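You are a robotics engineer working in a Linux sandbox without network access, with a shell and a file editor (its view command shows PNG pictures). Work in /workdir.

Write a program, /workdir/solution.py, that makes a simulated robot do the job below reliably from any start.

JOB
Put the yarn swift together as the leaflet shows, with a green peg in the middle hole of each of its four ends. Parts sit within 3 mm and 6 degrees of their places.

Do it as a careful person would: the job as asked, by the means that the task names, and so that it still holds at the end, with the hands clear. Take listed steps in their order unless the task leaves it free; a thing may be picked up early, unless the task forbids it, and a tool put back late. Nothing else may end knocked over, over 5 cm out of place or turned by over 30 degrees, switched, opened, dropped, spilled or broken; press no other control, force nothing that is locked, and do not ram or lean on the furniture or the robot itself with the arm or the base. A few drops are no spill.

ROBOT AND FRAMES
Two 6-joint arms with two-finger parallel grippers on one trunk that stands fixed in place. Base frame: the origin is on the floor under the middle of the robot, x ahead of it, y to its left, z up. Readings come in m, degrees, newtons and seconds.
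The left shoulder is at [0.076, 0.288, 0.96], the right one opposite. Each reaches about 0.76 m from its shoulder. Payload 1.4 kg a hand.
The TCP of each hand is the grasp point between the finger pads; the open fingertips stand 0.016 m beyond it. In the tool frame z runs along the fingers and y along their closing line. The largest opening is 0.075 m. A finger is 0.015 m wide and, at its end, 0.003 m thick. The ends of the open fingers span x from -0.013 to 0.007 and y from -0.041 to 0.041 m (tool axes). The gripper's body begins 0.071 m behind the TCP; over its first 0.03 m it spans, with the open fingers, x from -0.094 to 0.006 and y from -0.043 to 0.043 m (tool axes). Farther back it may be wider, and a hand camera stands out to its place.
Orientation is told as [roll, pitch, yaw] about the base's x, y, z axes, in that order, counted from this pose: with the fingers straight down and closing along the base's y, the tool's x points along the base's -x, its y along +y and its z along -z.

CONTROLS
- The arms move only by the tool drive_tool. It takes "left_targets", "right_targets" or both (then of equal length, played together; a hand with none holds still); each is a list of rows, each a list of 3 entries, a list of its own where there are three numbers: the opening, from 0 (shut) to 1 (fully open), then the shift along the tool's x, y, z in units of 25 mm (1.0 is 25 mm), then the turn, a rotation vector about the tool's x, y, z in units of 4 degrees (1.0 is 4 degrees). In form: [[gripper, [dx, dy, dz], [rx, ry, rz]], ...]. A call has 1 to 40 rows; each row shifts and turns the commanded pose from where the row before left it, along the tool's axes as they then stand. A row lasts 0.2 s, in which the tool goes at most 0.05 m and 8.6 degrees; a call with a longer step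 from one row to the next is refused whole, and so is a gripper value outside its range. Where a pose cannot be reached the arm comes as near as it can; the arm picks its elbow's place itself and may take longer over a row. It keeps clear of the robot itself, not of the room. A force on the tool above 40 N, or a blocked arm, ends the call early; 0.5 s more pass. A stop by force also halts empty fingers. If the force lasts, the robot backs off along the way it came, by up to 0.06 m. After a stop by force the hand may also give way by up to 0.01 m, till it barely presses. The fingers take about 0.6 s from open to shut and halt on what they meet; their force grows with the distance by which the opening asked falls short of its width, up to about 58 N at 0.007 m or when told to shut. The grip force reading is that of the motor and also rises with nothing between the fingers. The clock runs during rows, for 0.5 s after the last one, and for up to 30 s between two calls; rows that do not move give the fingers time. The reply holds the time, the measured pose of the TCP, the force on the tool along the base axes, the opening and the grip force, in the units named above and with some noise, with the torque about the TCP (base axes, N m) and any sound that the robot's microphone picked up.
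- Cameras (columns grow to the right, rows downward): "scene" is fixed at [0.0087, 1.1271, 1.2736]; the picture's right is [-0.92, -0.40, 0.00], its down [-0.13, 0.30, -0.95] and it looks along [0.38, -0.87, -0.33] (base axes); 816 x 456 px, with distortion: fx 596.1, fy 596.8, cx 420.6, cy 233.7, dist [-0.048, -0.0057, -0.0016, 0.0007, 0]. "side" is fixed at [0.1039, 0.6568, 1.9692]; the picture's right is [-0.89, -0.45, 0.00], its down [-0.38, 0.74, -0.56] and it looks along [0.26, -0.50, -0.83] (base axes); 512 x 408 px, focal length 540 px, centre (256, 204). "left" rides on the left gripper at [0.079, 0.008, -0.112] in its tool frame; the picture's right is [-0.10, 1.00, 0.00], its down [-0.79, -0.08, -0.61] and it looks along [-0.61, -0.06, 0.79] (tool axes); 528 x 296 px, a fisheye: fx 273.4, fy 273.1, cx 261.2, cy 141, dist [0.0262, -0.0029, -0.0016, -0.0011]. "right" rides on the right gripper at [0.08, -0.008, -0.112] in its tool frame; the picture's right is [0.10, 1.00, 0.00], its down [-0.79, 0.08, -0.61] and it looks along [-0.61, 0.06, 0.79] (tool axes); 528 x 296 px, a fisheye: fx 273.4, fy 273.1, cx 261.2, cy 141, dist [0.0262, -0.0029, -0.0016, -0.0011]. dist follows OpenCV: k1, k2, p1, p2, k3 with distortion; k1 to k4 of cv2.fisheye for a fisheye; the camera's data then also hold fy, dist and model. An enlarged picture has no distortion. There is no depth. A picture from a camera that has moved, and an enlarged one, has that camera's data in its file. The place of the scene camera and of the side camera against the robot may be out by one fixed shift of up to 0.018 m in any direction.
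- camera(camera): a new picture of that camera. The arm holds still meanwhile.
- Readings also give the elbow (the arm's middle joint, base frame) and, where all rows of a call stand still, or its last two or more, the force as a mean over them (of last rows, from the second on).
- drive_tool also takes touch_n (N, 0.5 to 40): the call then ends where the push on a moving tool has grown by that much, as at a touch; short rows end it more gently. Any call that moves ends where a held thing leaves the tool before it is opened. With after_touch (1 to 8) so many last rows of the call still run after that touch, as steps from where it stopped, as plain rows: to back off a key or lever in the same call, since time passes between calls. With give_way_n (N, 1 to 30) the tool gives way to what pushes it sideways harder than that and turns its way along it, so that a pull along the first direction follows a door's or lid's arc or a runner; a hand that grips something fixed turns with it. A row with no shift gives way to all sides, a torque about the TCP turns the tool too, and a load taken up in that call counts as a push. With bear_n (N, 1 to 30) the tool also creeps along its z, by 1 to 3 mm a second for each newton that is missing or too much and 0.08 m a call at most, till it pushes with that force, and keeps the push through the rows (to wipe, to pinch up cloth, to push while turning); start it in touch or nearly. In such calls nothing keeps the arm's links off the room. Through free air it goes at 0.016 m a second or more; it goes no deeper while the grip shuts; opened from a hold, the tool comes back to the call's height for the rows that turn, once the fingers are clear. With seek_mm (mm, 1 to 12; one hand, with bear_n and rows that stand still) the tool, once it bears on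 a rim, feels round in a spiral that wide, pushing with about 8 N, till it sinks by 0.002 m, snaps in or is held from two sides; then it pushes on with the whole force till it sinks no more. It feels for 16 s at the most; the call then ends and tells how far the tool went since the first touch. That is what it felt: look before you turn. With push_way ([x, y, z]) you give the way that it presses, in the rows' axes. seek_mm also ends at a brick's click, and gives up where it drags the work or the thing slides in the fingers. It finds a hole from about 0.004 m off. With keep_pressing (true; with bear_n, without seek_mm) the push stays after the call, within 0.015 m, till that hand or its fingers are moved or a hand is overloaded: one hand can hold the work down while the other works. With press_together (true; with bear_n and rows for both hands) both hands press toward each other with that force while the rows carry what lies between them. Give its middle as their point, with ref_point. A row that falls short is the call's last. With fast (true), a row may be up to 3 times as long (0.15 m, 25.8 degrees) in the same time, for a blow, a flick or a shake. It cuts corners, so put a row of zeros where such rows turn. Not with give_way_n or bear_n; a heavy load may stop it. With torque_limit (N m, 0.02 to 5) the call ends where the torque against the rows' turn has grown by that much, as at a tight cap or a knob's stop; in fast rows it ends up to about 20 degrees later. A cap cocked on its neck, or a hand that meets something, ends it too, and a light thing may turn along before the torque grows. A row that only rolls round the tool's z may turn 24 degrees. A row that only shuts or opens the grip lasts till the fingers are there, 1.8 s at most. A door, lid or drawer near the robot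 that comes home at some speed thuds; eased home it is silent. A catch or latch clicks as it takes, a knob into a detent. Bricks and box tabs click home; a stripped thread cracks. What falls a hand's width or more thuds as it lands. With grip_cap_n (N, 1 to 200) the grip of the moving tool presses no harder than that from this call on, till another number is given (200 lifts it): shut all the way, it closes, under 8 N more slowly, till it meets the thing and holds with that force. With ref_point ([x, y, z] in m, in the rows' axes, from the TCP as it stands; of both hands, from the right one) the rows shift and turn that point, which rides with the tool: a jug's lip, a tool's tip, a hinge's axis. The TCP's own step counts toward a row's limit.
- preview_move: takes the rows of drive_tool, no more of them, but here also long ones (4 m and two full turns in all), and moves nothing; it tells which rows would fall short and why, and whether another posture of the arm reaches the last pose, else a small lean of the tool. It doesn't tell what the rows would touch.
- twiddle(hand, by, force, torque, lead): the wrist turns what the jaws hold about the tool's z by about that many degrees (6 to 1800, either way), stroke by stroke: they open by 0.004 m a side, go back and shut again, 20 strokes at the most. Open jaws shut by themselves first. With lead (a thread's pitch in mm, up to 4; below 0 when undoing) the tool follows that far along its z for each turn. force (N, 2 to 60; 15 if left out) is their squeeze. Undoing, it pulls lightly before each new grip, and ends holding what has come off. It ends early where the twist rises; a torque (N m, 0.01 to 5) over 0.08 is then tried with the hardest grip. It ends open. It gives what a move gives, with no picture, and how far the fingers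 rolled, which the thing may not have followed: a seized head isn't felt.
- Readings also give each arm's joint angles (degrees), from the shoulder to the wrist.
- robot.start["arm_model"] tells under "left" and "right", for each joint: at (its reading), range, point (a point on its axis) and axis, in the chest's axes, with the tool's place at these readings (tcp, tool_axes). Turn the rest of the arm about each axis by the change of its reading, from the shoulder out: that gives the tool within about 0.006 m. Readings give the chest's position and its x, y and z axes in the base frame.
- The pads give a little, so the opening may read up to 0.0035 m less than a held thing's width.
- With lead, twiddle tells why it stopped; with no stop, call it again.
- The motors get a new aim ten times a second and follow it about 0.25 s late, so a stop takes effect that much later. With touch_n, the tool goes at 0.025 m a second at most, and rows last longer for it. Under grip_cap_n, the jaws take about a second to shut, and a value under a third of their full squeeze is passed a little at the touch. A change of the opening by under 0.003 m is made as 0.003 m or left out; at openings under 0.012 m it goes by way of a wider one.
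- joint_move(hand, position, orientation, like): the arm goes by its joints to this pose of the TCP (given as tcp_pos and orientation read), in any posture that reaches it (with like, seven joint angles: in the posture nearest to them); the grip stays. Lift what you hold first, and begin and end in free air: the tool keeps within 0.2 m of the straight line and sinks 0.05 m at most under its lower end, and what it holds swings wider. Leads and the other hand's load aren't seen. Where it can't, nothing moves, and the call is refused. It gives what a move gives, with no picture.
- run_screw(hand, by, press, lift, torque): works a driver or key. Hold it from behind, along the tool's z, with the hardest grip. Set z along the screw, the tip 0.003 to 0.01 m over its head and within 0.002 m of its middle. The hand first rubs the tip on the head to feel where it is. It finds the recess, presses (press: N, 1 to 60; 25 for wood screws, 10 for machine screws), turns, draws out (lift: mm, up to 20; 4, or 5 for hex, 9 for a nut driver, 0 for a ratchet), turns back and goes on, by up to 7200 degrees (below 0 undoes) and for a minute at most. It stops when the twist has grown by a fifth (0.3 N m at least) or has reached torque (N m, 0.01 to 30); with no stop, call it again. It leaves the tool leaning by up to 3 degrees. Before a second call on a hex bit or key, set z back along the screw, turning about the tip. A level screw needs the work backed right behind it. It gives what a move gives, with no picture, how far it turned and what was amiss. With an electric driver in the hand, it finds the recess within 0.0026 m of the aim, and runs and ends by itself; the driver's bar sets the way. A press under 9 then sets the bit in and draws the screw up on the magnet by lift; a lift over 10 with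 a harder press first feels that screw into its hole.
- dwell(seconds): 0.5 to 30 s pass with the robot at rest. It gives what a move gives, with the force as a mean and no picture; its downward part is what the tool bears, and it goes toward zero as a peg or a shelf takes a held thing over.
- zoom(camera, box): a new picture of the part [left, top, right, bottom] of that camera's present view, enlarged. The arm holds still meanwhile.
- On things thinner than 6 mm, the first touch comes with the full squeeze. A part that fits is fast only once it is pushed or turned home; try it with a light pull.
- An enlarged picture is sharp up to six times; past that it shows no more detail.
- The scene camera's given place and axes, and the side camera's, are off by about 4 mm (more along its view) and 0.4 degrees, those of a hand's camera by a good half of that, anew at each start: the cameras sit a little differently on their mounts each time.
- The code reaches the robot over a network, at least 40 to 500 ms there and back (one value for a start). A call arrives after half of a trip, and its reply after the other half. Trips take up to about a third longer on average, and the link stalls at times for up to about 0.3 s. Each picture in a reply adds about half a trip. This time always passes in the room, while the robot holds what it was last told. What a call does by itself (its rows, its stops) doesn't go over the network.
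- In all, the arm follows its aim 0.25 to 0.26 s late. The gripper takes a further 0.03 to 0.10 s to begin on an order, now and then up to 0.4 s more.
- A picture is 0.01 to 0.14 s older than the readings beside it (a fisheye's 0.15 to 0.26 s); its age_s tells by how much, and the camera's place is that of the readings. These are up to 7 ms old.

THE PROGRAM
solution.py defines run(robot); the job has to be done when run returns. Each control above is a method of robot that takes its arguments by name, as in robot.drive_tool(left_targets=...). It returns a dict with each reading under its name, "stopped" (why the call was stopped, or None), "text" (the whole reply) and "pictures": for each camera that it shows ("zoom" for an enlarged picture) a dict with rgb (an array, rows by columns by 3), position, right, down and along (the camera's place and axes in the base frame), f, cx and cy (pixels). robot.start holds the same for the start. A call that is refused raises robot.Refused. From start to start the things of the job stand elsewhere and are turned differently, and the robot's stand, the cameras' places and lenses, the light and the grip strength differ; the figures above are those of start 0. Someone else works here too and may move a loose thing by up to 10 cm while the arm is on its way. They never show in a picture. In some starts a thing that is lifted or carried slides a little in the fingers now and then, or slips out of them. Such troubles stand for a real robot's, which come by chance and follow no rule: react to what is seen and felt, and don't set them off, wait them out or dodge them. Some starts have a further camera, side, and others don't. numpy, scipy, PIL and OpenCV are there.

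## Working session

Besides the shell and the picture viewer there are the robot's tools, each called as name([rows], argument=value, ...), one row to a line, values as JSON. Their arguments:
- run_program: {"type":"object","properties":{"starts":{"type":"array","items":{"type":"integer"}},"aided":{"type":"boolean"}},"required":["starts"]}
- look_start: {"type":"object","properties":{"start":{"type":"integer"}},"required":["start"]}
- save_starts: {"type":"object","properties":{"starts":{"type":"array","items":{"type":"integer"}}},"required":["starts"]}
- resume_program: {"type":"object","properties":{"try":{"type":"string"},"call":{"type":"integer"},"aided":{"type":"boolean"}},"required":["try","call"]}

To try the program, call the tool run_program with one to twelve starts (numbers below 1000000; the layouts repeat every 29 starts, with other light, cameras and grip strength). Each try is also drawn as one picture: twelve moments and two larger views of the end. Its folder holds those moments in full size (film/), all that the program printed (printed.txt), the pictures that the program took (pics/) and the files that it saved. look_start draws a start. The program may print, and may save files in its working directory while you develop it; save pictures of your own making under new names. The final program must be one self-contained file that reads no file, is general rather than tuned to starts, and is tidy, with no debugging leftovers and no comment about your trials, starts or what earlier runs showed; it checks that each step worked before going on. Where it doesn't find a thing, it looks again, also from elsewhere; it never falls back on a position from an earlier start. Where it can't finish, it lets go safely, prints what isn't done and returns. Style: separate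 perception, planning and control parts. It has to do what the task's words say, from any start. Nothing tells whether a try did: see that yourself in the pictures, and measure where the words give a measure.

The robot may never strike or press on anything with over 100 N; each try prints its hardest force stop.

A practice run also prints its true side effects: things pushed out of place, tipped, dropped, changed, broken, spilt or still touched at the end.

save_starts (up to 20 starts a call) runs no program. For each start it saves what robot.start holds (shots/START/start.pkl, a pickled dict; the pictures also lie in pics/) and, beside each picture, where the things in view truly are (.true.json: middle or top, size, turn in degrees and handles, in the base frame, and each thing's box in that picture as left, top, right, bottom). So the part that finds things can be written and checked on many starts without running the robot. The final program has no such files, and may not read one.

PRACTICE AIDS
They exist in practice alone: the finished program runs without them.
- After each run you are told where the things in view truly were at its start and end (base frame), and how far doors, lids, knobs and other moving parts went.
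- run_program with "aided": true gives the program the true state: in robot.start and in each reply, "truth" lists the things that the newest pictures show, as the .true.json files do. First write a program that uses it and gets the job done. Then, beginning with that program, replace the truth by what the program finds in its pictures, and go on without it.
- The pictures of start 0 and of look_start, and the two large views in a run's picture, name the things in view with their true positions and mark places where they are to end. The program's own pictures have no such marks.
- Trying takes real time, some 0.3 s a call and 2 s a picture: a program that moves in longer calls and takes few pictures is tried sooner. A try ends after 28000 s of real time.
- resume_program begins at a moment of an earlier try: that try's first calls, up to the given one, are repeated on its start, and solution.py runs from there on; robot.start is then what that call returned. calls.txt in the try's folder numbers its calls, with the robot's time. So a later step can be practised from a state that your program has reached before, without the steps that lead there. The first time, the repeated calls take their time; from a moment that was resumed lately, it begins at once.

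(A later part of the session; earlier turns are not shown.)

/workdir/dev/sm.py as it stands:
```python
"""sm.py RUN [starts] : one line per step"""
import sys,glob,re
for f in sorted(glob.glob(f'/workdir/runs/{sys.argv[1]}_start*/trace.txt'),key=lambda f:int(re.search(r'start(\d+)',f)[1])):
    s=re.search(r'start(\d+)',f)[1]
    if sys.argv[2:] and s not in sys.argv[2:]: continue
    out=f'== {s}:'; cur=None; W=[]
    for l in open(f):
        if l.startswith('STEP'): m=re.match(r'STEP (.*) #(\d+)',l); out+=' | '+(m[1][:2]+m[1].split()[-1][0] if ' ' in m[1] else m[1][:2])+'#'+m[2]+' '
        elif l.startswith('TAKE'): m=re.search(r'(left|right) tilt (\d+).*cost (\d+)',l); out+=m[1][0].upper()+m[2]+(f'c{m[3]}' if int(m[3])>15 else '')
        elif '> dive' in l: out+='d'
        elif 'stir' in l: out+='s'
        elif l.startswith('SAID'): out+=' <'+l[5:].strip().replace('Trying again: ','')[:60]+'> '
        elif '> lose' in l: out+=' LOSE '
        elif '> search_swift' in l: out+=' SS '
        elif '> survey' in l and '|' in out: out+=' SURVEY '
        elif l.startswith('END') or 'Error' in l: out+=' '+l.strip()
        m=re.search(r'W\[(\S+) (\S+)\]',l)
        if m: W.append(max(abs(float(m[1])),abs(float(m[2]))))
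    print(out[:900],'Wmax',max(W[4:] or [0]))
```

run_program(starts=[158,159,174,177,178,179,180,181,182,183,184,185], aided=true)

```text
start 158: the program ran to its end; ended at 562 s after 372 calls; force stops 0; side effects: none; picture: runs/060_start158/film.png
truly, at the start (base frame, m): swift base middle [0.446, 0.01, 0.77], turned 0.0 degrees; dark cross foot middle [0.488, 0.238, 0.763], turned 2.0 degrees; bearing disc middle [0.609, -0.168, 0.749], turned -88.0 degrees; swift arm middle [0.469, 0.337, 0.763], turned -173.0 degrees; swift arm middle [0.483, 0.398, 0.763], turned 2.0 degrees; green yarn peg middle [0.417, -0.242, 0.798], turned -93.0 degrees; green yarn peg middle [0.412, -0.342, 0.798], turned -93.0 degrees; green yarn peg middle [0.517, -0.247, 0.798], turned -93.0 degrees; green yarn peg middle [0.512, -0.347, 0.798], turned -93.0 degrees; swift peg board middle [0.514, -0.307, 0.752], turned -93.0 degrees; swift bar board middle [0.486, 0.318, 0.747], turned -88.0 degrees
truly, at the end (base frame, m): swift base middle [0.447, 0.015, 0.77], turned 0.0 degrees; dark cross foot middle [0.447, 0.015, 0.749], turned -90.0 degrees; bearing disc middle [0.447, 0.016, 0.764], turned -58.0 degrees; swift arm middle [0.447, 0.015, 0.779], turned -180.0 degrees; swift arm middle [0.446, 0.015, 0.779], turned -90.0 degrees; green yarn peg middle [0.447, 0.12, 0.822], turned -63.0 degrees; green yarn peg middle [0.552, 0.015, 0.822], turned -62.0 degrees; green yarn peg middle [0.342, 0.015, 0.822], turned -47.0 degrees; green yarn peg middle [0.446, -0.09, 0.822], turned -62.0 degrees; swift bar board middle [0.486, 0.318, 0.747], turned -89.0 degrees; swift peg board middle [0.513, -0.307, 0.752], turned -93.0 degrees; closet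 door middle [0.377, -0.716, 1.056], slid to 0.88 (shut 0.0, open 0.88)
truly, parts that move: closet door slides from 0 (shut) to 880 (open) mm: 880 at the start, 880 to 880 on the way, 880 at the end
The yarn swift is together.

start 159: the program ran to its end; ended at 637 s after 388 calls; force stops 0; side effects: none; picture: runs/060_start159/film.png
truly, at the start (base frame, m): swift base middle [0.497, 0.041, 0.77], turned -12.0 degrees; dark cross foot middle [0.495, 0.349, 0.763], turned 2.0 degrees; bearing disc middle [0.669, -0.235, 0.752], turned -48.0 degrees; swift arm middle [0.492, 0.429, 0.763], turned 2.0 degrees; swift arm middle [0.489, 0.509, 0.763], turned 2.0 degrees; green yarn peg middle [0.41, -0.138, 0.798], turned -92.0 degrees; green yarn peg middle [0.407, -0.238, 0.798], turned -92.0 degrees; green yarn peg middle [0.51, -0.141, 0.798], turned -92.0 degrees; green yarn peg middle [0.507, -0.241, 0.798], turned -92.0 degrees; closet door middle [0.377, -0.616, 1.056], slid to 0.88 (shut 0.0, open 0.88); swift bar board middle [0.492, 0.429, 0.747], turned -88.0 degrees; swift peg board middle [0.508, -0.201, 0.752], turned -92.0 degrees
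truly, at the end (base frame, m): swift base middle [0.436, 0.044, 0.77], turned -45.0 degrees; dark cross foot middle [0.436, 0.044, 0.749], turned 45.0 degrees; bearing disc middle [0.437, 0.044, 0.764], turned 57.0 degrees; swift arm middle [0.436, 0.044, 0.779], turned -45.0 degrees; swift arm middle [0.436, 0.044, 0.779], turned 45.0 degrees; green yarn peg middle [0.511, 0.119, 0.822], turned -61.0 degrees; green yarn peg middle [0.51, -0.031, 0.822], turned -73.0 degrees; green yarn peg middle [0.362, 0.119, 0.822], turned -59.0 degrees; green yarn peg middle [0.361, -0.029, 0.822], turned -28.0 degrees; closet door middle [0.377, -0.616, 1.056], slid to 0.88 (shut 0.0, open 0.88); swift bar board middle [0.492, 0.429, 0.747], turned -88.0 degrees; swift peg board middle [0.506, -0.202, 0.752], turned -92.0 degrees
truly, parts that move: closet door slides from 0 (shut) to 880 (open) mm: 880 at the start, 880 to 880 on the way, 880 at the end
The yarn swift is together.

start 174: the program ran to its end; ended at 624 s after 425 calls; force stops 0; side effects: none; picture: runs/060_start174/film.png
truly, at the start (base frame, m): swift base middle [0.494, -0.008, 0.77], turned -12.0 degrees; dark cross foot middle [0.486, 0.196, 0.763], turned -14.0 degrees; bearing disc middle [0.653, -0.287, 0.752], turned -36.0 degrees; swift arm middle [0.505, 0.273, 0.763], turned -14.0 degrees; swift arm middle [0.524, 0.351, 0.763], turned -14.0 degrees; green yarn peg middle [0.411, -0.324, 0.798], turned -84.0 degrees; green yarn peg middle [0.421, -0.423, 0.798], turned -84.0 degrees; green yarn peg middle [0.51, -0.313, 0.798], turned -84.0 degrees; green yarn peg middle [0.521, -0.412, 0.798], turned -84.0 degrees; swift peg board middle [0.516, -0.373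, 0.752], turned -84.0 degrees; swift bar board middle [0.505, 0.273, 0.747], turned -104.0 degrees
truly, at the end (base frame, m): swift base middle [0.449, -0.088, 0.77], turned 0.0 degrees; dark cross foot middle [0.449, -0.088, 0.749], turned -90.0 degrees; bearing disc middle [0.449, -0.088, 0.764], turned 24.0 degrees; swift arm middle [0.449, -0.088, 0.779], turned 2.0 degrees; swift arm middle [0.449, -0.088, 0.779], turned -88.0 degrees; green yarn peg middle [0.344, -0.093, 0.822], turned -36.0 degrees; green yarn peg middle [0.453, -0.193, 0.822], turned -53.0 degrees; green yarn peg middle [0.446, 0.017, 0.822], turned -37.0 degrees; green yarn peg middle [0.554, -0.084, 0.822], turned -8.0 degrees; swift bar board middle [0.505, 0.273, 0.747], turned -104.0 degrees; swift peg board middle [0.514, -0.373, 0.752], turned -83.0 degrees
truly, parts that move: closet door slides from 0 (shut) to 880 (open) mm: 880 at the start, 880 to 880 on the way, 880 at the end
The yarn swift is together.

start 177: the program ran to its end; ended at 658 s after 380 calls; force stops 0; side effects: none; picture: runs/060_start177/film.png
truly, at the start (base frame, m): swift base middle [0.546, 0.168, 0.77], turned 5.0 degrees; dark cross foot middle [0.529, 0.28, 0.763], turned 5.0 degrees; bearing disc middle [0.647, -0.143, 0.752], turned -78.0 degrees; swift arm middle [0.522, 0.36, 0.763], turned 5.0 degrees; swift arm middle [0.514, 0.44, 0.763], turned 5.0 degrees; green yarn peg middle [0.406, -0.197, 0.798], turned -80.0 degrees; green yarn peg middle [0.423, -0.295, 0.798], turned -80.0 degrees; green yarn peg middle [0.505, -0.18, 0.798], turned -80.0 degrees; green yarn peg middle [0.522, -0.278, 0.798], turned -80.0 degrees; closet door middle [0.377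, -0.666, 1.056], slid to 0.88 (shut 0.0, open 0.88); swift bar board middle [0.522, 0.36, 0.747], turned -85.0 degrees; swift peg board middle [0.515, -0.239, 0.752], turned -80.0 degrees
truly, at the end (base frame, m): swift base middle [0.448, 0.031, 0.77], turned -60.0 degrees; dark cross foot middle [0.448, 0.031, 0.749], turned 30.0 degrees; bearing disc middle [0.448, 0.031, 0.764], turned -19.0 degrees; swift arm middle [0.448, 0.031, 0.779], turned -59.0 degrees; swift arm middle [0.448, 0.031, 0.779], turned 31.0 degrees; green yarn peg middle [0.539, 0.085, 0.822], turned -80.0 degrees; green yarn peg middle [0.358, -0.023, 0.822], turned -21.0 degrees; green yarn peg middle [0.395, 0.122, 0.822], turned -50.0 degrees; green yarn peg middle [0.502, -0.06, 0.822], turned -49.0 degrees; closet door middle [0.377, -0.666, 1.056], slid to 0.88 (shut 0.0, open 0.88); swift bar board middle [0.522, 0.36, 0.747], turned -85.0 degrees; swift peg board middle [0.514, -0.239, 0.752], turned -80.0 degrees
truly, parts that move: closet door slides from 0 (shut) to 880 (open) mm: 880 at the start, 880 to 880 on the way, 880 at the end
The yarn swift is together.

start 178: the program ran to its end; ended at 686 s after 477 calls; force stops 0; side effects: none; picture: runs/060_start178/film.png
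truly, at the start (base frame, m): swift base middle [0.535, 0.044, 0.77], turned 62.0 degrees; dark cross foot middle [0.581, 0.25, 0.763], turned 6.0 degrees; bearing disc middle [0.692, -0.359, 0.752], turned -99.0 degrees; swift arm middle [0.572, 0.329, 0.763], turned 6.0 degrees; swift arm middle [0.563, 0.409, 0.763], turned 6.0 degrees; green yarn peg middle [0.448, -0.261, 0.798], turned -89.0 degrees; green yarn peg middle [0.45, -0.361, 0.798], turned -89.0 degrees; green yarn peg middle [0.548, -0.26, 0.798], turned -89.0 degrees; green yarn peg middle [0.55, -0.36, 0.798], turned -89.0 degrees; closet door middle [0.427, -0.716, 1.056], slid to 0.88 (shut 0.0, open 0.88); swift bar board middle [0.572, 0.329, 0.747], turned -84.0 degrees; swift peg board middle [0.549, -0.32, 0.752], turned -89.0 degrees
truly, at the end (base frame, m): swift base middle [0.512, -0.047, 0.77], turned 0.0 degrees; dark cross foot middle [0.512, -0.047, 0.749], turned -90.0 degrees; bearing disc middle [0.512, -0.047, 0.764], turned -120.0 degrees; swift arm middle [0.512, -0.047, 0.779], turned 1.0 degrees; swift arm middle [0.512, -0.047, 0.779], turned -88.0 degrees; green yarn peg middle [0.407, -0.05, 0.822], turned -46.0 degrees; green yarn peg middle [0.515, -0.152, 0.822], turned -69.0 degrees; green yarn peg middle [0.509, 0.058, 0.822], turned -16.0 degrees; green yarn peg middle [0.617, -0.044, 0.822], turned -11.0 degrees; swift peg board middle [0.547, -0.32, 0.752], turned -89.0 degrees; closet door middle [0.427, -0.716, 1.056], slid to 0.88 (shut 0.0, open 0.88); swift bar board middle [0.572, 0.329, 0.747], turned -84.0 degrees
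truly, parts that move: closet door slides from 0 (shut) to 880 (open) mm: 880 at the start, 880 to 880 on the way, 880 at the end
The yarn swift is together.

start 179: the program ran to its end; ended at 753 s after 432 calls; force stops 0; side effects: none; picture: runs/060_start179/film.png
truly, at the start (base frame, m): swift base middle [0.483, -0.217, 0.77], turned -175.0 degrees; dark cross foot middle [0.481, 0.141, 0.763], turned -7.0 degrees; bearing disc middle [0.761, -0.443, 0.746], turned 76.0 degrees; swift arm middle [0.491, 0.221, 0.763], turned -7.0 degrees; swift arm middle [0.5, 0.3, 0.763], turned -7.0 degrees; green yarn peg middle [0.396, -0.332, 0.798], turned -93.0 degrees; green yarn peg middle [0.39, -0.432, 0.798], turned -93.0 degrees; green yarn peg middle [0.496, -0.337, 0.798], turned -93.0 degrees; green yarn peg middle [0.49, -0.437, 0.798], turned -93.0 degrees; closet door middle [0.377, -0.816, 1.056], slid to 0.88 (shut 0.0, open 0.88); swift bar board middle [0.491, 0.221, 0.747], turned -97.0 degrees; swift peg board middle [0.493, -0.397, 0.752], turned -93.0 degrees
truly, at the end (base frame, m): swift base middle [0.437, -0.059, 0.77], turned -165.0 degrees; dark cross foot middle [0.436, -0.06, 0.749], turned -75.0 degrees; bearing disc middle [0.436, -0.059, 0.764], turned 135.0 degrees; swift arm middle [0.437, -0.06, 0.779], turned 14.0 degrees; swift arm middle [0.437, -0.06, 0.779], turned -76.0 degrees; green yarn peg middle [0.411, 0.042, 0.822], turned -54.0 degrees; green yarn peg middle [0.463, -0.162, 0.822], turned -64.0 degrees; green yarn peg middle [0.538, -0.034, 0.822], turned -67.0 degrees; green yarn peg middle [0.335, -0.085, 0.822], turned -34.0 degrees; swift peg board middle [0.491, -0.397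, 0.752], turned -93.0 degrees; swift bar board middle [0.491, 0.221, 0.747], turned -97.0 degrees
truly, parts that move: closet door slides from 0 (shut) to 880 (open) mm: 880 at the start, 880 to 880 on the way, 880 at the end
Trying again: the base is not where it was.
The yarn swift is together.

start 180: the program ran to its end; ended at 672 s after 434 calls; force stops 0; side effects: none; picture: runs/060_start180/film.png
truly, at the start (base frame, m): swift base middle [0.49, 0.051, 0.77], turned -37.0 degrees; dark cross foot middle [0.444, 0.331, 0.763], turned -11.0 degrees; bearing disc middle [0.582, -0.154, 0.752], turned -4.0 degrees; swift arm middle [0.458, 0.409, 0.763], turned -11.0 degrees; swift arm middle [0.473, 0.488, 0.763], turned -11.0 degrees; green yarn peg middle [0.344, -0.16, 0.798], turned -90.0 degrees; green yarn peg middle [0.345, -0.26, 0.798], turned -90.0 degrees; green yarn peg middle [0.444, -0.159, 0.798], turned -90.0 degrees; green yarn peg middle [0.445, -0.259, 0.798], turned -90.0 degrees; closet door middle [0.327, -0.616, 1.056], slid to 0.88 (shut 0.0, open 0.88); swift peg board middle [0.445, -0.219, 0.752], turned -90.0 degrees
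truly, at the end (base frame, m): swift base middle [0.394, 0.054, 0.77], turned -59.0 degrees; dark cross foot middle [0.393, 0.053, 0.749], turned 31.0 degrees; bearing disc middle [0.394, 0.054, 0.764], turned 87.0 degrees; swift arm middle [0.394, 0.054, 0.779], turned -58.0 degrees; swift arm middle [0.394, 0.054, 0.779], turned 32.0 degrees; green yarn peg middle [0.483, 0.109, 0.822], turned -10.0 degrees; green yarn peg middle [0.449, -0.036, 0.822], turned -58.0 degrees; green yarn peg middle [0.339, 0.143, 0.822], turned -45.0 degrees; green yarn peg middle [0.305, -0.001, 0.822], turned -57.0 degrees; closet door middle [0.327, -0.616, 1.056], slid to 0.88 (shut 0.0, open 0.88); swift peg board middle [0.443, -0.22, 0.752], turned -90.0 degrees; swift bar board middle [0.458, 0.409, 0.747], turned -101.0 degrees
truly, parts that move: closet door slides from 0 (shut) to 880 (open) mm: 880 at the start, 880 to 880 on the way, 880 at the end
Trying again: the left hand was stopped (stopped in row 11 (left hand): the held thing left the tool; the commanded pose is now the measured one).
Trying again: the left hand was stopped (stopped in row 8 (left hand): the held thing left the tool; the commanded pose is now the measured one).
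The yarn swift is together.

start 181: the program ran to its end; ended at 587 s after 350 calls; force stops 0; side effects: none; picture: runs/060_start181/film.png
truly, at the start (base frame, m): swift base middle [0.494, 0.075, 0.77], turned 46.0 degrees; dark cross foot middle [0.4, 0.28, 0.763], turned 5.0 degrees; bearing disc middle [0.521, -0.293, 0.752], turned 179.0 degrees; swift arm middle [0.393, 0.36, 0.763], turned 5.0 degrees; swift arm middle [0.385, 0.44, 0.763], turned 5.0 degrees; green yarn peg middle [0.315, -0.208, 0.798], turned -87.0 degrees; green yarn peg middle [0.32, -0.308, 0.798], turned -87.0 degrees; green yarn peg middle [0.415, -0.203, 0.798], turned -87.0 degrees; green yarn peg middle [0.42, -0.303, 0.798], turned -87.0 degrees; closet door middle [0.277, -0.666, 1.056], slid to 0.88 (shut 0.0, open 0.88); swift bar board middle [0.393, 0.36, 0.747], turned -85.0 degrees; swift peg board middle [0.418, -0.263, 0.752], turned -87.0 degrees
truly, at the end (base frame, m): swift base middle [0.356, 0.009, 0.77], turned 30.0 degrees; dark cross foot middle [0.356, 0.009, 0.749], turned -60.0 degrees; bearing disc middle [0.356, 0.009, 0.764], turned -149.0 degrees; swift arm middle [0.356, 0.009, 0.779], turned 29.0 degrees; swift arm middle [0.356, 0.008, 0.779], turned -61.0 degrees; green yarn peg middle [0.448, 0.06, 0.822], turned 4.0 degrees; green yarn peg middle [0.407, -0.084, 0.822], turned -11.0 degrees; green yarn peg middle [0.305, 0.1, 0.822], turned -41.0 degrees; green yarn peg middle [0.264, -0.042, 0.822], turned -43.0 degrees; swift bar board middle [0.393, 0.36, 0.747], turned -85.0 degrees; closet door middle [0.277, -0.666, 1.056], slid to 0.88 (shut 0.0, open 0.88); swift peg board middle [0.417, -0.263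, 0.752], turned -87.0 degrees
truly, parts that move: closet door slides from 0 (shut) to 880 (open) mm: 880 at the start, 880 to 880 on the way, 880 at the end
The yarn swift is together.

start 182: the program ran to its end; ended at 552 s after 376 calls; force stops 0; side effects: none; picture: runs/060_start182/film.png
truly, at the start (base frame, m): swift base middle [0.379, 0.008, 0.77], turned 123.0 degrees; dark cross foot middle [0.405, 0.315, 0.763], turned -7.0 degrees; bearing disc middle [0.521, -0.159, 0.752], turned 141.0 degrees; swift arm middle [0.415, 0.395, 0.763], turned -7.0 degrees; swift arm middle [0.424, 0.474, 0.763], turned -7.0 degrees; green yarn peg middle [0.312, -0.198, 0.798], turned -95.0 degrees; green yarn peg middle [0.303, -0.297, 0.798], turned -95.0 degrees; green yarn peg middle [0.411, -0.207, 0.798], turned -95.0 degrees; green yarn peg middle [0.402, -0.306, 0.798], turned -95.0 degrees; swift peg board middle [0.406, -0.266, 0.752], turned -95.0 degrees; swift bar board middle [0.415, 0.395, 0.747], turned -97.0 degrees
truly, at the end (base frame, m): swift base middle [0.379, 0.01, 0.77], turned 123.0 degrees; dark cross foot middle [0.378, 0.01, 0.749], turned 33.0 degrees; bearing disc middle [0.379, 0.01, 0.764], turned -141.0 degrees; swift arm middle [0.378, 0.01, 0.779], turned -57.0 degrees; swift arm middle [0.379, 0.01, 0.779], turned 32.0 degrees; green yarn peg middle [0.322, 0.098, 0.822], turned -45.0 degrees; green yarn peg middle [0.435, -0.079, 0.822], turned 16.0 degrees; green yarn peg middle [0.467, 0.066, 0.822], turned -62.0 degrees; green yarn peg middle [0.29, -0.046, 0.822], turned -48.0 degrees; swift bar board middle [0.415, 0.395, 0.747], turned -97.0 degrees; swift peg board middle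 [0.405, -0.267, 0.752], turned -95.0 degrees; closet door middle [0.277, -0.666, 1.056], slid to 0.88 (shut 0.0, open 0.88)
truly, parts that move: closet door slides from 0 (shut) to 880 (open) mm: 880 at the start, 880 to 880 on the way, 880 at the end
The yarn swift is together.

start 183: the program ran to its end; ended at 596 s after 364 calls; force stops 0; side effects: none; picture: runs/060_start183/film.png
truly, at the start (base frame, m): swift base middle [0.408, -0.045, 0.77], turned 162.0 degrees; dark cross foot middle [0.454, 0.302, 0.763], turned 2.0 degrees; bearing disc middle [0.612, -0.124, 0.749], turned -95.0 degrees; swift arm middle [0.452, 0.382, 0.763], turned 2.0 degrees; swift arm middle [0.449, 0.462, 0.763], turned 2.0 degrees; green yarn peg middle [0.378, -0.213, 0.798], turned -88.0 degrees; green yarn peg middle [0.38, -0.313, 0.798], turned -88.0 degrees; green yarn peg middle [0.478, -0.21, 0.798], turned -88.0 degrees; green yarn peg middle [0.48, -0.31, 0.798], turned -88.0 degrees; swift peg board middle [0.479, -0.27, 0.752], turned -88.0 degrees; swift bar board middle [0.452, 0.382, 0.747], turned -88.0 degrees
truly, at the end (base frame, m): swift base middle [0.418, 0.008, 0.77], turned 104.0 degrees; dark cross foot middle [0.418, 0.008, 0.749], turned 14.0 degrees; bearing disc middle [0.417, 0.009, 0.764], turned -49.0 degrees; swift arm middle [0.417, 0.009, 0.779], turned -79.0 degrees; swift arm middle [0.417, 0.009, 0.779], turned 11.0 degrees; green yarn peg middle [0.52, 0.03, 0.822], turned -92.0 degrees; green yarn peg middle [0.438, -0.095, 0.822], turned -60.0 degrees; green yarn peg middle [0.396, 0.112, 0.822], turned -57.0 degrees; green yarn peg middle [0.314, -0.012, 0.822], turned -48.0 degrees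; closet door middle [0.327, -0.666, 1.056], slid to 0.88 (shut 0.0, open 0.88); swift bar board middle [0.452, 0.382, 0.747], turned -88.0 degrees; swift peg board middle [0.478, -0.27, 0.752], turned -88.0 degrees
truly, parts that move: closet door slides from 0 (shut) to 880 (open) mm: 880 at the start, 880 to 880 on the way, 880 at the end
Trying again: the third peg is not where it was.
The yarn swift is together.

start 184: the program ran to its end; ended at 560 s after 342 calls; force stops 0; side effects: none; picture: runs/060_start184/film.png
truly, at the start (base frame, m): swift base middle [0.35, -0.062, 0.77], turned -98.0 degrees; dark cross foot middle [0.388, 0.149, 0.763], turned 1.0 degrees; bearing disc middle [0.538, -0.352, 0.752], turned 51.0 degrees; swift arm middle [0.387, 0.229, 0.763], turned 1.0 degrees; swift arm middle [0.386, 0.309, 0.763], turned 1.0 degrees; green yarn peg middle [0.32, -0.353, 0.798], turned -85.0 degrees; green yarn peg middle [0.329, -0.452, 0.798], turned -85.0 degrees; green yarn peg middle [0.419, -0.344, 0.798], turned -85.0 degrees; green yarn peg middle [0.428, -0.443, 0.798], turned -85.0 degrees; swift peg board middle [0.425, -0.404, 0.752], turned -85.0 degrees; swift bar board middle [0.387, 0.229, 0.747], turned -89.0 degrees; yarn swift leaflet middle [0.684, 0.001, 0.873], turned -85.0 degrees
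truly, at the end (base frame, m): swift base middle [0.347, -0.057, 0.77], turned -98.0 degrees; dark cross foot middle [0.347, -0.057, 0.749], turned -8.0 degrees; bearing disc middle [0.347, -0.058, 0.764], turned 116.0 degrees; swift arm middle [0.347, -0.058, 0.779], turned -99.0 degrees; swift arm middle [0.347, -0.058, 0.779], turned -9.0 degrees; green yarn peg middle [0.243, -0.041, 0.822], turned -80.0 degrees; green yarn peg middle [0.331, -0.161, 0.822], turned -35.0 degrees; green yarn peg middle [0.362, 0.046, 0.822], turned -33.0 degrees; green yarn peg middle [0.451, -0.074, 0.822], turned -34.0 degrees; swift peg board middle [0.424, -0.403, 0.752], turned -85.0 degrees; swift bar board middle [0.387, 0.229, 0.747], turned -89.0 degrees
truly, parts that move: closet door slides from 0 (shut) to 880 (open) mm: 880 at the start, 880 to 880 on the way, 880 at the end
The yarn swift is together.

start 185: the program ran to its end; ended at 705 s after 437 calls; force stops 0; side effects: none; picture: runs/060_start185/film.png
truly, at the start (base frame, m): swift base middle [0.575, -0.043, 0.77], turned -118.0 degrees; dark cross foot middle [0.569, 0.204, 0.763], turned 4.0 degrees; bearing disc middle [0.775, -0.391, 0.746], turned 41.0 degrees; swift arm middle [0.563, 0.283, 0.763], turned 4.0 degrees; swift arm middle [0.558, 0.363, 0.763], turned 4.0 degrees; green yarn peg middle [0.442, -0.311, 0.798], turned -92.0 degrees; green yarn peg middle [0.439, -0.411, 0.798], turned -92.0 degrees; green yarn peg middle [0.542, -0.315, 0.798], turned -92.0 degrees; green yarn peg middle [0.539, -0.415, 0.798], turned -92.0 degrees; closet door middle [0.427, -0.766, 1.056], slid to 0.88 (shut 0.0, open 0.88); swift bar board middle [0.563, 0.283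, 0.747], turned -86.0 degrees; swift peg board middle [0.54, -0.375, 0.752], turned -92.0 degrees
truly, at the end (base frame, m): swift base middle [0.495, -0.06, 0.77], turned -180.0 degrees; dark cross foot middle [0.495, -0.06, 0.749], turned -90.0 degrees; bearing disc middle [0.495, -0.06, 0.764], turned 91.0 degrees; swift arm middle [0.495, -0.06, 0.779], turned -1.0 degrees; swift arm middle [0.494, -0.06, 0.779], turned -91.0 degrees; green yarn peg middle [0.496, 0.045, 0.822], turned -49.0 degrees; green yarn peg middle [0.6, -0.062, 0.822], turned -32.0 degrees; green yarn peg middle [0.39, -0.059, 0.822], turned -35.0 degrees; green yarn peg middle [0.493, -0.165, 0.822], turned -65.0 degrees; swift peg board middle [0.539, -0.374, 0.752], turned -92.0 degrees; swift bar board middle [0.563, 0.283, 0.747], turned -86.0 degrees
truly, parts that move: closet door slides from 0 (shut) to 880 (open) mm: 880 at the start, 880 to 880 on the way, 880 at the end
The yarn swift is together.
```

```bash
cd /workdir; python3 dev/sm.py 060 2>&1 | cut -c1-260; cd dev; python3 t95.py 060 | cut -c1-150
```

```text
== 158: | crf#12 L15d | di#48  LOSE R28c21ds | loa#84 L15d | upa#116 L15ds | fop#147 R35 | sep#193 R35L20 | fip#246 R42L35 | thp#315 R20L20 <The yarn swift is together.>  END real 1296s cpu 95s calls 372 Wmax 4.0
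== 159: | ba#15 L15 | crf#35 L15d | di#62  LOSE R42L22c21d | loa#110 L15d | upa#144 L15d | fop#170 L35 | fip#215 R42c30L35 | thp#278 R28L20 | sep#327 R28L20 <The yarn swift is together.>  END real 1347s cpu 109s calls 388 Wmax 5.0
== 174: | ba#15 R15 | crf#34 L25d | di#62  LOSE R35R15c19d | loa#111 L25d | upa#141 L25dd | fop#187 R20 | thp#227 R35L20 | fip#298 R42c25L42 | sep#364 R20L20 <The yarn swift is together.>  END real 1459s cpu 117s calls 425 Wmax 5.0
== 177: | ba#15 L15 | crf#35 L15d | di#67  LOSE R42L22c20d | loa#123 L15d | upa#148 L25d | thp#182 R28 | fip#221 R42c27L42 | fop#272 R20L20 | sep#323 R28L28 <The yarn swift is together.>  END real 1395s cpu 102s calls 380 Wmax 4.0
== 178: | ba#21 R25 | crf#40 L35d | di#70  LOSE R47c23L28c22d | loa#126 L25dd | upa#169 L35d | thp#201 R35 | fip#241 R35L20 | fop#330 R42c29L42 | sep#398 R20L28 <The yarn swift is together.>  END real 1470s cpu 117s calls 477 Wmax 3.0
== 179: | ba#21 R15 LOSE  <the base is not where it was.> R15 | crf#49 L15d | di#88  LOSE  LOSE R42R15c20d | loa#154 L25ds | upa#193 L15d | thp#223 R20 | sep#257 R28L42 | fop#312 R20L20 | fip#365 R35L35 <The yarn swift is together.>  END real 1422s cpu 108s ca
== 180: | ba#12 L15 | crf#31 L15 <the left hand was stopped (stopped in row 11 (left hand): th>  LOSE L15d | di#77 R28c33d | loa#106 L15d | upa#138 L15 <the left hand was stopped (stopped in row 8 (left hand): the>  LOSE L15d | fop#179 R28 | thp#215 R42c22L42 
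== 181: | ba#12 R25 | crf#32 L15ds | di#65 R15c21d | loa#94 L15d | upa#121 L15d | sep#151 R20 | fip#189 R28L42 | fop#234 R28L20 | thp#287 R20L20 <The yarn swift is together.>  END real 1334s cpu 102s calls 350 Wmax 7.0
== 182: | crf#12 L15d | di#39 R15c20d | loa#72 L15dd | upa#121 L15dds | sep#160 R20 | thp#196 R28L42 | fop#245 R20L20 | fip#316 R28L20 <The yarn swift is together.>  END real 1257s cpu 105s calls 376 Wmax 6.0
== 183: | ba#15 L15 | crf#42 L25d | di#69  LOSE R28c38d | loa#106 L15d | upa#134 L15d | fip#160 R28 | thp#198 R42 LOSE  <the third peg is not where it was.> R42L42 | fop#250 R20L20 | sep#303 R35L28 <The yarn swift is together.>  END real 1302s cpu 99s calls 36
== 184: | crf#12 L15ds | di#48 R15c20d | loa#77 L15d | upa#110 L15ds | thp#145 R20 | sep#179 R28L10 | fop#232 R28L35 | fip#287 R10L20 <The yarn swift is together.>  END real 1147s cpu 91s calls 342 Wmax 3.0
== 185: | ba#21 R25 | crf#44 L25d | di#77  LOSE  LOSE R47c143R22c21d | loa#140 L25ddsds | upa#198 L35dss | sep#230 R35 | thp#264 R35L20 | fip#317 R42c19L42 | fop#376 R20L28 <The yarn swift is together.>  END real 1515s cpu 110s calls 437 Wmax 4.0
s/060_start158 213 l U pegs 1 ang 15 tilt 23 z  21 dt3.3 w15.9 14.7 gf2 56 dy  1.0 dz  0.0 |   1.0   0.0 base0.0 armtilt 0 0 
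s/060_start158 272 l L pegs 2 ang 61 tilt 39 z  29 dt3.3 w15.6 14.7 gf5 58 dy  0.0 dz  0.0 |  -0.9   0.0 base0.0 armtilt 0 0 
s/060_start158 333 l U pegs 3 ang 60 tilt 24 z  19 dt3.2 w15.6 14.4 gf4 60 dy  0.0 dz  0.0 |   0.0   0.0 base0.0 armtilt 0 0 
s/060_start159 236 l U pegs 1 ang 16 tilt 37 z  41 dt3.5 w15.5 14.6 gf5 52 dy  0.0 dz  0.0 |   0.0   0.0 base0.0 armtilt 0 0 
s/060_start159 296 l L pegs 2 ang 77 tilt 22 z  18 dt3.5 w15.5 14.5 gf6 51 dy  0.9 dz  0.0 |   0.9   0.0 base0.0 armtilt 0 0 
s/060_start159 345 l U pegs 3 ang 59 tilt 21 z  17 dt3.4 w15.5 14.6 gf5 55 dy  0.0 dz  0.0 |   0.0   0.0 base0.0 armtilt 0 0 
s/060_start174 251 l U pegs 1 ang 30 tilt 23 z  19 dt3.2 w15.7 14.5 gf2 58 dy -1.4 dz  0.0 |  -1.4   0.0 base0.0 armtilt 0 0 
s/060_start174 320 l L pegs 2 ang 45 tilt 45 z  24 dt3.1 w15.4 14.5 gf5 58 dy -0.7 dz  0.0 |  -1.4   0.0 base0.0 armtilt 0 0 
s/060_start174 386 l U pegs 3 ang 59 tilt 23 z  20 dt3.3 w15.4 14.5 gf6 53 dy -0.5 dz  0.0 |   0.0   0.0 base0.0 armtilt 0 0 
s/060_start177 239 l L pegs 1 ang 67 tilt 43 z  19 dt3.6 w15.7 14.7 gf2 52 dy  0.6 dz  0.0 |   0.6   0.0 base0.0 armtilt 0 0 
s/060_start177 290 l L pegs 2 ang 68 tilt 21 z  18 dt4.1 w15.4 14.3 gf8 60 dy  0.0 dz  0.0 |   0.0   0.0 base0.0 armtilt 0 0 
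s/060_start177 341 l U pegs 3 ang 52 tilt 28 z  36 dt3.5 w15.4 14.3 gf5 58 dy  0.0 dz  0.0 |   0.0   0.0 base0.0 armtilt 0 0 
s/060_start178 261 l U pegs 1 ang 26 tilt 22 z  19 dt4.0 w15.6 14.4 gf7 54 dy  0.0 dz -2.0 |   0.0  -2.0 base0.0 armtilt 1 1 
s/060_start178 358 l L pegs 2 ang 47 tilt 44 z  24 dt3.2 w15.6 14.4 gf5 46 dy  0.7 dz  0.0 |   0.7   0.0 base0.0 armtilt 0 0 
s/060_start178 430 l U pegs 3 ang 71 tilt 30 z  21 dt3.2 w15.6 14.4 gf4 54 dy -1.9 dz  1.0 |  -1.9   0.0 base0.0 armtilt 0 0 
s/060_start179 281 l U pegs 1 ang 60 tilt 45 z  27 dt4.2 w15.4 14.7 gf7 57 dy  0.0 dz  0.0 |   0.0   0.0 base0.0 armtilt 0 0 
s/060_start179 332 l U pegs 2 ang 61 tilt 23 z  22 dt3.6 w15.4 14.7 gf5 57 dy  0.0 dz  0.0 |   0.0   0.0 base0.0 armtilt 0 0 
s/060_start179 389 l L pegs 3 ang 59 tilt 38 z  48 dt3.6 w15.7 14.7 gf5 55 dy -1.9 dz  0.0 |  -1.9   1.0 base0.0 armtilt 0 0 
s/060_start180 233 l L pegs 1 ang 62 tilt 46 z  45 dt4.1 w15.3 15.0 gf6 55 dy  0.0 dz  0.0 |   0.0   0.0 base0.0 armtilt 0 0 
s/060_start180 292 l U pegs 2 ang 57 tilt 24 z  19 dt4.0 w15.3 14.7 gf7 54 dy  1.0 dz  0.0 |   1.0   0.0 base1.0 armtilt 0 0 
s/060_start180 397 l L pegs 3 ang 77 tilt 24 z  20 dt3.3 w15.6 15.0 gf5 55 dy -0.7 dz  0.0 |  -0.7   0.0 base0.0 armtilt 0 0 
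s/060_start181 207 l U pegs 1 ang 59 tilt 43 z  35 dt3.5 w15.4 14.9 gf6 50 dy  0.0 dz  0.0 |   0.0   0.0 base0.0 armtilt 0 0 
s/060_start181 254 l L pegs 2 ang 60 tilt 21 z  17 dt3.3 w15.4 14.9 gf4 56 dy  0.0 dz  0.0 |   1.0   0.0 base0.0 armtilt 0 0 
s/060_start181 307 l U pegs 3 ang 74 tilt 21 z  17 dt3.9 w15.4 14.9 gf6 55 dy  0.0 dz  0.0 |   0.0   0.0 base0.0 armtilt 0 0 
s/060_start182 214 l L pegs 1 ang 61 tilt 44 z  23 dt3.9 w15.2 14.4 gf7 54 dy -0.5 dz  0.0 |   0.0   0.0 base0.0 armtilt 0 0 
s/060_start182 273 l L pegs 2 ang 77 tilt 21 z  18 dt3.6 w15.2 14.4 gf7 55 dy  0.0 dz  0.0 |   0.0   0.0 base0.0 armtilt 0 0 
s/060_start182 338 l U pegs 3 ang 59 tilt 23 z  24 dt3.3 w15.6 14.4 gf5 50 dy  1.0 dz  2.0 |   1.0   2.0 base0.0 armtilt 0 0 
s/060_start183 223 l L pegs 1 ang 58 tilt 43 z  19 dt4.2 w15.2 14.8 gf7 56 dy  0.0 dz  0.0 |   0.0   0.0 base0.0 armtilt 0 0 
s/060_start183 268 l L pegs 2 ang 58 tilt 21 z  19 dt3.4 w15.6 14.8 gf4 56 dy -1.5 dz  0.0 |  -1.5   0.0 base3.6 armtilt 3 3 ***
s/060_start183 327 l U pegs 3 ang 62 tilt 29 z  40 dt3.2 w15.6 14.8 gf5 57 dy  1.2 dz  0.0 |   1.2   0.0 base0.0 armtilt 0 0 
s/060_start184 197 l L pegs 1 ang 16 tilt 11 z  17 dt4.2 w15.5 14.6 gf6 50 dy  0.0 dz -1.0 |   0.0  -1.0 base0.0 armtilt 1 1 
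s/060_start184 252 l U pegs 2 ang 58 tilt 35 z  21 dt3.6 w15.5 14.6 gf4 45 dy  0.0 dz  0.0 |   0.7   0.0 base0.0 armtilt 0 0 
s/060_start184 305 l L pegs 3 ang 76 tilt 24 z  21 dt3.4 w15.6 14.6 gf5 44 dy -1.0 dz  0.0 |  -1.0   0.0 base0.0 armtilt 0 0 
s/060_start185 286 l U pegs 1 ang 15 tilt 24 z  25 dt4.1 w15.4 14.4 gf7 55 dy -1.0 dz  0.0 |  -0.7   0.0 base0.0 armtilt 0 0 
s/060_start185 335 l L pegs 2 ang 46 tilt 46 z  27 dt4.1 w15.4 14.6 gf6 55 dy  0.0 dz  0.0 |   0.7   0.0 base0.0 armtilt 0 0 
s/060_start185 394 l U pegs 3 ang 60 tilt 31 z  20 dt3.4 w15.4 14.6 gf5 55 dy  1.4 dz  0.0 |   1.4   0.0 base0.0 armtilt 0 0 
```

```bash
cd /workdir/dev; python3 rat.py 183 262 304 | cut -c1-170; grep -n "#26[3-9] \|#27[0-2] " -A1 ../runs/060_start183/trace.txt | cut -c1-200
```

```text
262 d  445.4 b424,13 a0/-75/0 a0/14/0 p0/-29/0 p0/-62/0
263 z        b424,13 a0/-75/0 a0/14/0 p0/-29/0 p0/-62/0 steady left TAKE first peg jaw 40 -> 
264 d  448.3 b424,13 a0/-75/0 a0/14/0 p0/-29/0 p0/-62/0
265 z        b424,13 a0/-75/0 a0/14/0 p0/-29/0 p0/-62/0  
266 d  451.7 b424,13 a0/-75/0 a0/14/0 p0/-29/0 p0/-62/0
267 z        b424,13 a0/-75/0 a0/14/0 p0/-29/0 p0/-62/0  
268 d  455.1 b422,11 a0/-76/0 a1/14/3 p1/-42/2 p0/-57/0
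269 d  456.8 b422,10 a0/-76/0 a3/14/3 p-1/-65/5 p0/-57/0
270 z        b422,10 a0/-76/0 a0/13/0 p0/-65/0 p0/-57/1 jaw soft ->  h1.0 m[-0.4 0.3] l1.6 t0.0 above0.7 dt[-0.12 0.97]
271 d  461.6 b418,8 a0/-78/0 a0/11/0 p117/-57/0 p0/-91/0 p0/-57/1
272 d  463.5 b418,8 a0/-78/0 a0/11/0 p42/-57/0 p0/-91/0 p1/-57/1
273 z        b418,8 a0/-78/0 a0/11/0 p42/-57/0 p0/-91/0 p1/-57/1   h41.7 m[12.0 -3.7] l0.2 t0.0 above41.7 dt[-0.10 -0.34] spin
274 z        b418,8 a0/-78/0 a0/11/0 p42/-56/0 p0/-91/0 p1/-57/1 plug_in  h41.9 m[11.7 -3.6] l0.3 t0.0 above41.5 dt[-0.24 0.15] spin-
275 d  466.8 b418,8 a0/-78/0 a0/11/0 p23/-60/0 p0/-91/0 p1/-57/1
276 z        b418,8 a0/-78/0 a0/11/0 p23/-60/0 p0/-91/0 p1/-57/1   h23.0 m[-1.3 0.8] l0.6 t0.0 above22.6 dt[-0.22 0.15] spin-2
277 d  468.8 b418,8 a0/-78/0 a0/11/0 p20/-60/0 p0/-91/0 p1/-57/1
278 z        b418,8 a0/-78/0 a0/11/0 p20/-60/0 p0/-91/0 p1/-57/1   h19.5 m[-0.4 0.4] l0.3 t0.0 above19.2 dt[-0.19 0.09] spin-3
279 d  471.2 b418,8 a0/-78/0 a0/11/0 p17/-60/0 p0/-91/0 p1/-57/1
280 z        b418,8 a0/-78/0 a0/11/0 p16/-60/0 p0/-91/0 p1/-57/1   h16.5 m[-0.8 0.6] l0.4 t0.0 above16.0 dt[-0.31 0.10] spin-2
281 d  473.1 b418,8 a0/-78/0 a0/11/0 p16/-60/0 p0/-91/0 p1/-57/1
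282 z        b418,8 a0/-78/0 a0/11/0 p16/-60/0 p0/-91/0 p1/-57/1   h15.7 m[-0.0 0.3] l0.3 t0.0 above15.5 dt[-0.17 0.08] spin-3
283 d  475.1 b418,8 a0/-78/0 a0/11/0 p15/-60/0 p0/-91/0 p1/-57/1
284 z        b418,8 a0/-78/0 a0/11/0 p15/-60/0 p0/-91/0 p1/-57/1   h15.1 m[-0.0 0.1] l0.1 t0.0 above14.9 dt[-0.16 0.09] spin-3
285 d  477.2 b418,8 a0/-79/0 a0/11/0 p13/-60/0 p0/-91/0 p1/-57/1
286 z        b418,8 a0/-79/0 a0/11/0 p13/-60/0 p0/-91/0 p1/-57/1   h12.8 m[-0.1 -0.1] l0.4 t0.0 above12.7 dt[-0.07 0.14] spin-
287 d  479.2 b418,8 a0/-79/0 a0/11/0 p8/-60/0 p0/-91/0 p1/-57/1
288 z        b418,8 a0/-79/0 a0/11/0 p8/-60/0 p0/-91/0 p1/-57/1   h8.0 m[-0.1 -0.1] l0.1 t0.0 above8.0 dt[-0.05 0.13] spin-3.
289 d  481.2 b418,8 a0/-79/0 a0/11/0 p6/-60/0 p0/-91/0 p1/-57/1
290 z        b418,8 a0/-79/0 a0/11/0 p6/-60/0 p0/-91/0 p1/-57/1   h5.9 m[-0.1 -0.1] l0.0 t0.0 above5.9 dt[-0.07 -0.18] spin-3
291 d  483.1 b418,8 a0/-79/0 a0/11/0 p4/-60/0 p0/-91/0 p1/-57/1
292 z        b418,8 a0/-79/0 a0/11/0 p4/-60/0 p0/-91/0 p1/-57/1   h4.1 m[-0.2 -0.1] l0.1 t0.0 above4.0 dt[-0.11 0.04] spin-3.
293 d  485.1 b418,8 a0/-79/0 a0/11/0 p1/-60/0 p0/-91/0 p2/-57/1
294 z        b418,8 a0/-79/0 a0/11/0 p1/-60/0 p0/-91/0 p2/-57/1   h1.2 m[-0.9 -0.3] l0.4 t0.0 above1.2 dt[-0.03 -0.23] spin-3
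295 d  487.6 b418,8 a0/-79/0 a0/11/0 p0/-60/0 p0/-91/0 p2/-57/1
296 d  490.1 b418,8 a0/-79/0 a0/11/0 p0/-60/0 p0/-91/0 p2/-57/1
297 z        b418,8 a0/-79/0 a0/11/0 p0/-60/0 p0/-91/0 p2/-57/1 let_go jaw 40 -> ease_off  h2.5 m[-0.8 0.1] l1.5 t0.0 above2.3 dt[-0.08 0.18] spin-3.2
298 d  492.3 b418,8 a0/-79/0 a0/11/0 p0/-60/0 p0/-91/0 p1/-57/0
299 z        b418,8 a0/-79/0 a0/11/0 p0/-60/0 p0/-91/0 p1/-57/0   h1.7 m[-0.7 -0.0] l1.2 t0.0 above1.6 dt[-0.11 0.18] spin-3.
300 d  494.6 b418,8 a0/-79/0 a0/11/0 p0/-60/0 p0/-91/0 p0/-57/0
301 d  497.1 b418,8 a0/-79/0 a0/11/0 p0/-60/0 p0/-91/0 p0/-57/0
302 d  500.9 b418,8 a0/-79/0 a0/11/0 p0/-60/0 p0/-91/0 p0/-57/0
303 z        b418,8 a0/-79/0 a0/11/0 p0/-60/0 p0/-91/0 p0/-57/0 let_go jaw 40 ->  h-1.1 m[0.5 -0.2] l0.1 t0.0 spin-3.0
304 d  503.7 b418,8 a0/-79/0 a0/11/0 p0/-60/0 p0/-91/0 p0/-57/0
264:  #263 l ba79 p194 ft99 lo97 up97 p391 W[3 1]
265-     nudge err[1.8 -1.2 -0.0] lag[0.3 -1.2 1.8] F[-0 -1 0] w39.8
266:  #265 l ba65 p199 ft99 lo96 up97 W[3 1]
267-     nudge err[-0.0 -0.6 0.7] lag[-1.2 -1.2 1.4] F[0 -0 -0] w39.8
268:  #267 l ba93 p198 ft99 lo99 up99 W[3 2]
269-     jaw soft -> 14.8
270:  #270 l ba87 p199 ft99 lo96 up97 W[4 1] h1.0 m[-0.4 0.3] l1.6 t0.0 above0.7 dt[-0.12 0.97]
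271-     nudge err[1.1 0.5 0.9] lag[1.2 0.4 0.6] F[2 2 2] w14.4
```

```bash
cd /workdir; cat dev/resume.py; cat build.sh; grep -n "^STEP\|^TAKE" runs/060_start183/trace.txt | cut -c1-120; ls dev | tr '\n' ' '
```

```text
"""resume.py RUNFOLDER CALL : builds solution.py so that it goes on from the state after that call of the run (a step's start, or the call before a look)"""
import sys, pickle, base64, subprocess
L=pickle.load(open(f'/workdir/runs/{sys.argv[1]}/rec.pkl','rb'))['looks']; n=int(sys.argv[2])
subprocess.run('/workdir/build.sh')
open('/workdir/solution.py','a').write('_RESUME = %r\n'%base64.b64encode(L[-n] if -n in L else L[n+1]).decode())
#!/bin/sh
# build.sh [final]
cd /workdir; cat src/[a-z]_*.py > solution.py
[ "$1" = final ] || cat dev/z_debug.py >> solution.py
python3 -c "import ast;ast.parse(open('/workdir/solution.py').read())"
12:STEP base #15 seat [0.420 0.015 0.749] yaw 105 errors [0.1 -0.3 -0.1 1.2 0.1 -2.1][4 -2 -2] [-0.3 -0.6 -0.2 -2.0 2.0 
13:TAKE base #15 t=41.7 left tilt 15 x-48 spins 0 180 cost 1 at [0.411 -0.043 0.749]
38:STEP cross foot #42 seat [0.422 0.014 0.749] yaw 15 errors [0.1 0.1 0.5 0.2 -0.1 -2.4][4 -1 2] [-0.4 -0.6 -0.2 -2.0 1
39:TAKE cross foot #42 t=82.0 left tilt 25 x-48 spins 0 0 cost 3 at [0.456 0.303 0.763]
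66:STEP disc #69 seat [0.425 0.014 0.764] yaw -75 errors [0.2 0.1 0.2 0.6 -0.3 -2.5][4 -1 1] [-0.4 -0.6 -0.3 -2.0 1.8 -1
71:TAKE disc #72 t=128.6 right tilt 28 x-8 spins 15 135 cost 38 at [0.616 -0.122 0.752]
105:STEP lower arm #106 seat [0.427 0.014 0.779] yaw -75 errors [0.3 0.1 0.1 0.6 -0.3 -2.5][4 -1 1] [-0.4 -0.1 -0.3 -2.3
106:TAKE lower arm #106 t=175.9 left tilt 15 x-48 spins 0 0 cost 1 at [0.453 0.384 0.763]
133:STEP upper arm #134 seat [0.426 0.014 0.780] yaw 15 errors [0.2 0.0 0.2 0.6 -0.2 -2.5][5 -1 1] [-0.4 -0.1 -0.2 -2.4 
134:TAKE upper arm #134 t=218.0 left tilt 15 x-48 spins 0 0 cost 3 at [0.450 0.464 0.763]
160:STEP first peg #160 seat [0.399 0.115 0.788] yaw -75 errors [0.3 0.1 0.2 0.6 -0.3 -2.6][5 -1 1] [-0.4 -0.1 -0.2 -2.4
161:TAKE first peg #160 t=257.4 right tilt 28 x0 spins 15 120 cost 4 at [0.483 -0.210 0.764]
197:STEP third peg #198 seat [0.528 0.041 0.788] yaw 15 errors [0.3 0.1 0.2 0.6 -0.3 -2.6][5 -1 1] [-0.4 0.0 -0.6 -2.1 1
198:TAKE third peg #198 t=334.1 right tilt 42 x0 spins 330 15 cost 14 at [0.383 -0.214 0.764]
207:TAKE third peg #205 t=350.0 right tilt 42 x0 spins 330 15 cost 14 at [0.383 -0.213 0.764]
217:TAKE first peg #215 t=367.9 left tilt 42 x0 spins 30 30 cost 4 at [0.395 0.113 0.788]
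251:STEP fourth peg #250 seat [0.454 -0.088 0.788] yaw -75 errors [0.4 0.1 0.2 0.6 -0.3 -2.7][4 -2 1] [-0.6 0.2 -0.7 -2.
252:TAKE fourth peg #250 t=421.7 right tilt 20 x0 spins 0 105 cost 1 at [0.386 -0.312 0.764]
262:TAKE first peg #260 t=438.8 left tilt 20 x0 spins 30 30 cost 0 at [0.401 0.115 0.788]
304:STEP second peg #303 seat [0.318 -0.011 0.789] yaw 11 errors [0.4 0.0 0.2 0.6 -0.3 -2.8][4 -2 1] [-0.6 0.1 -0.6 -2.3
305:TAKE second peg #303 t=500.9 right tilt 35 x0 spins 0 30 cost 6 at [0.484 -0.310 0.764]
315:TAKE third peg #313 t=516.5 left tilt 28 x0 spins 330 330 cost 2 at [0.524 0.031 0.788]
a.txt b.txt bench1.py bench2.py bench_lib.py bias.py c2.py calib.pkl chain.py chainv.py col.py common.py crop.py drives.pkl e1.py e10.py e2.py e3.py e4.py e5.py e6.py e7.py e8.py e9.py ed.py err.pkl fit0.py fr.py fr2.py hover.pkl kin0.py lib0.py lint.py m1.png m2.png m3.png mont.py p_friction.py p_noise.py p_release.py pg.py pg2.py play.py play2.py play3.py play4.py play5.py plot.py rat.py relook.py relook_old.py replay.py resume.py slam.py sm.py sv.py sv2.py t1.py t10.py t2.py t20.py t21.py t22.py t23.py t24.py t25.py t3.py t30.py t31.py t4.py t40.py t41.py t42.py t43.py t44.py t45.py t46.py t5.py t50.py t51.py t52.py t53.py t54.py t55.py t56.py t57.py t6.py t60.py t61.py t62.py t63.py t64.py t65.py t66.py t67.py t68.py t69.py t7.py t70.py t71.py t72.py t73.py t74.py t75.py t76.py t76_new.txt t76_old.txt t77.py t78.py t79.py t8.py t80.py t81.py t82.py t83.py t84.py t85.py t86.py t87.py t88.py t89.py t9.py t90.py t91.py t92.py t93.py t94.py t95.out t95.py t96.py t97.py t98.py tr.sh tru.py truecam.py twd0.pkl twd1.pkl twins0.pkl twins1.pkl x1.py x2.py x3.py x4.py x5.py x6.py x7.py x_base.py x_calib.py xrun.sh z_debug.py zo.py 
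```

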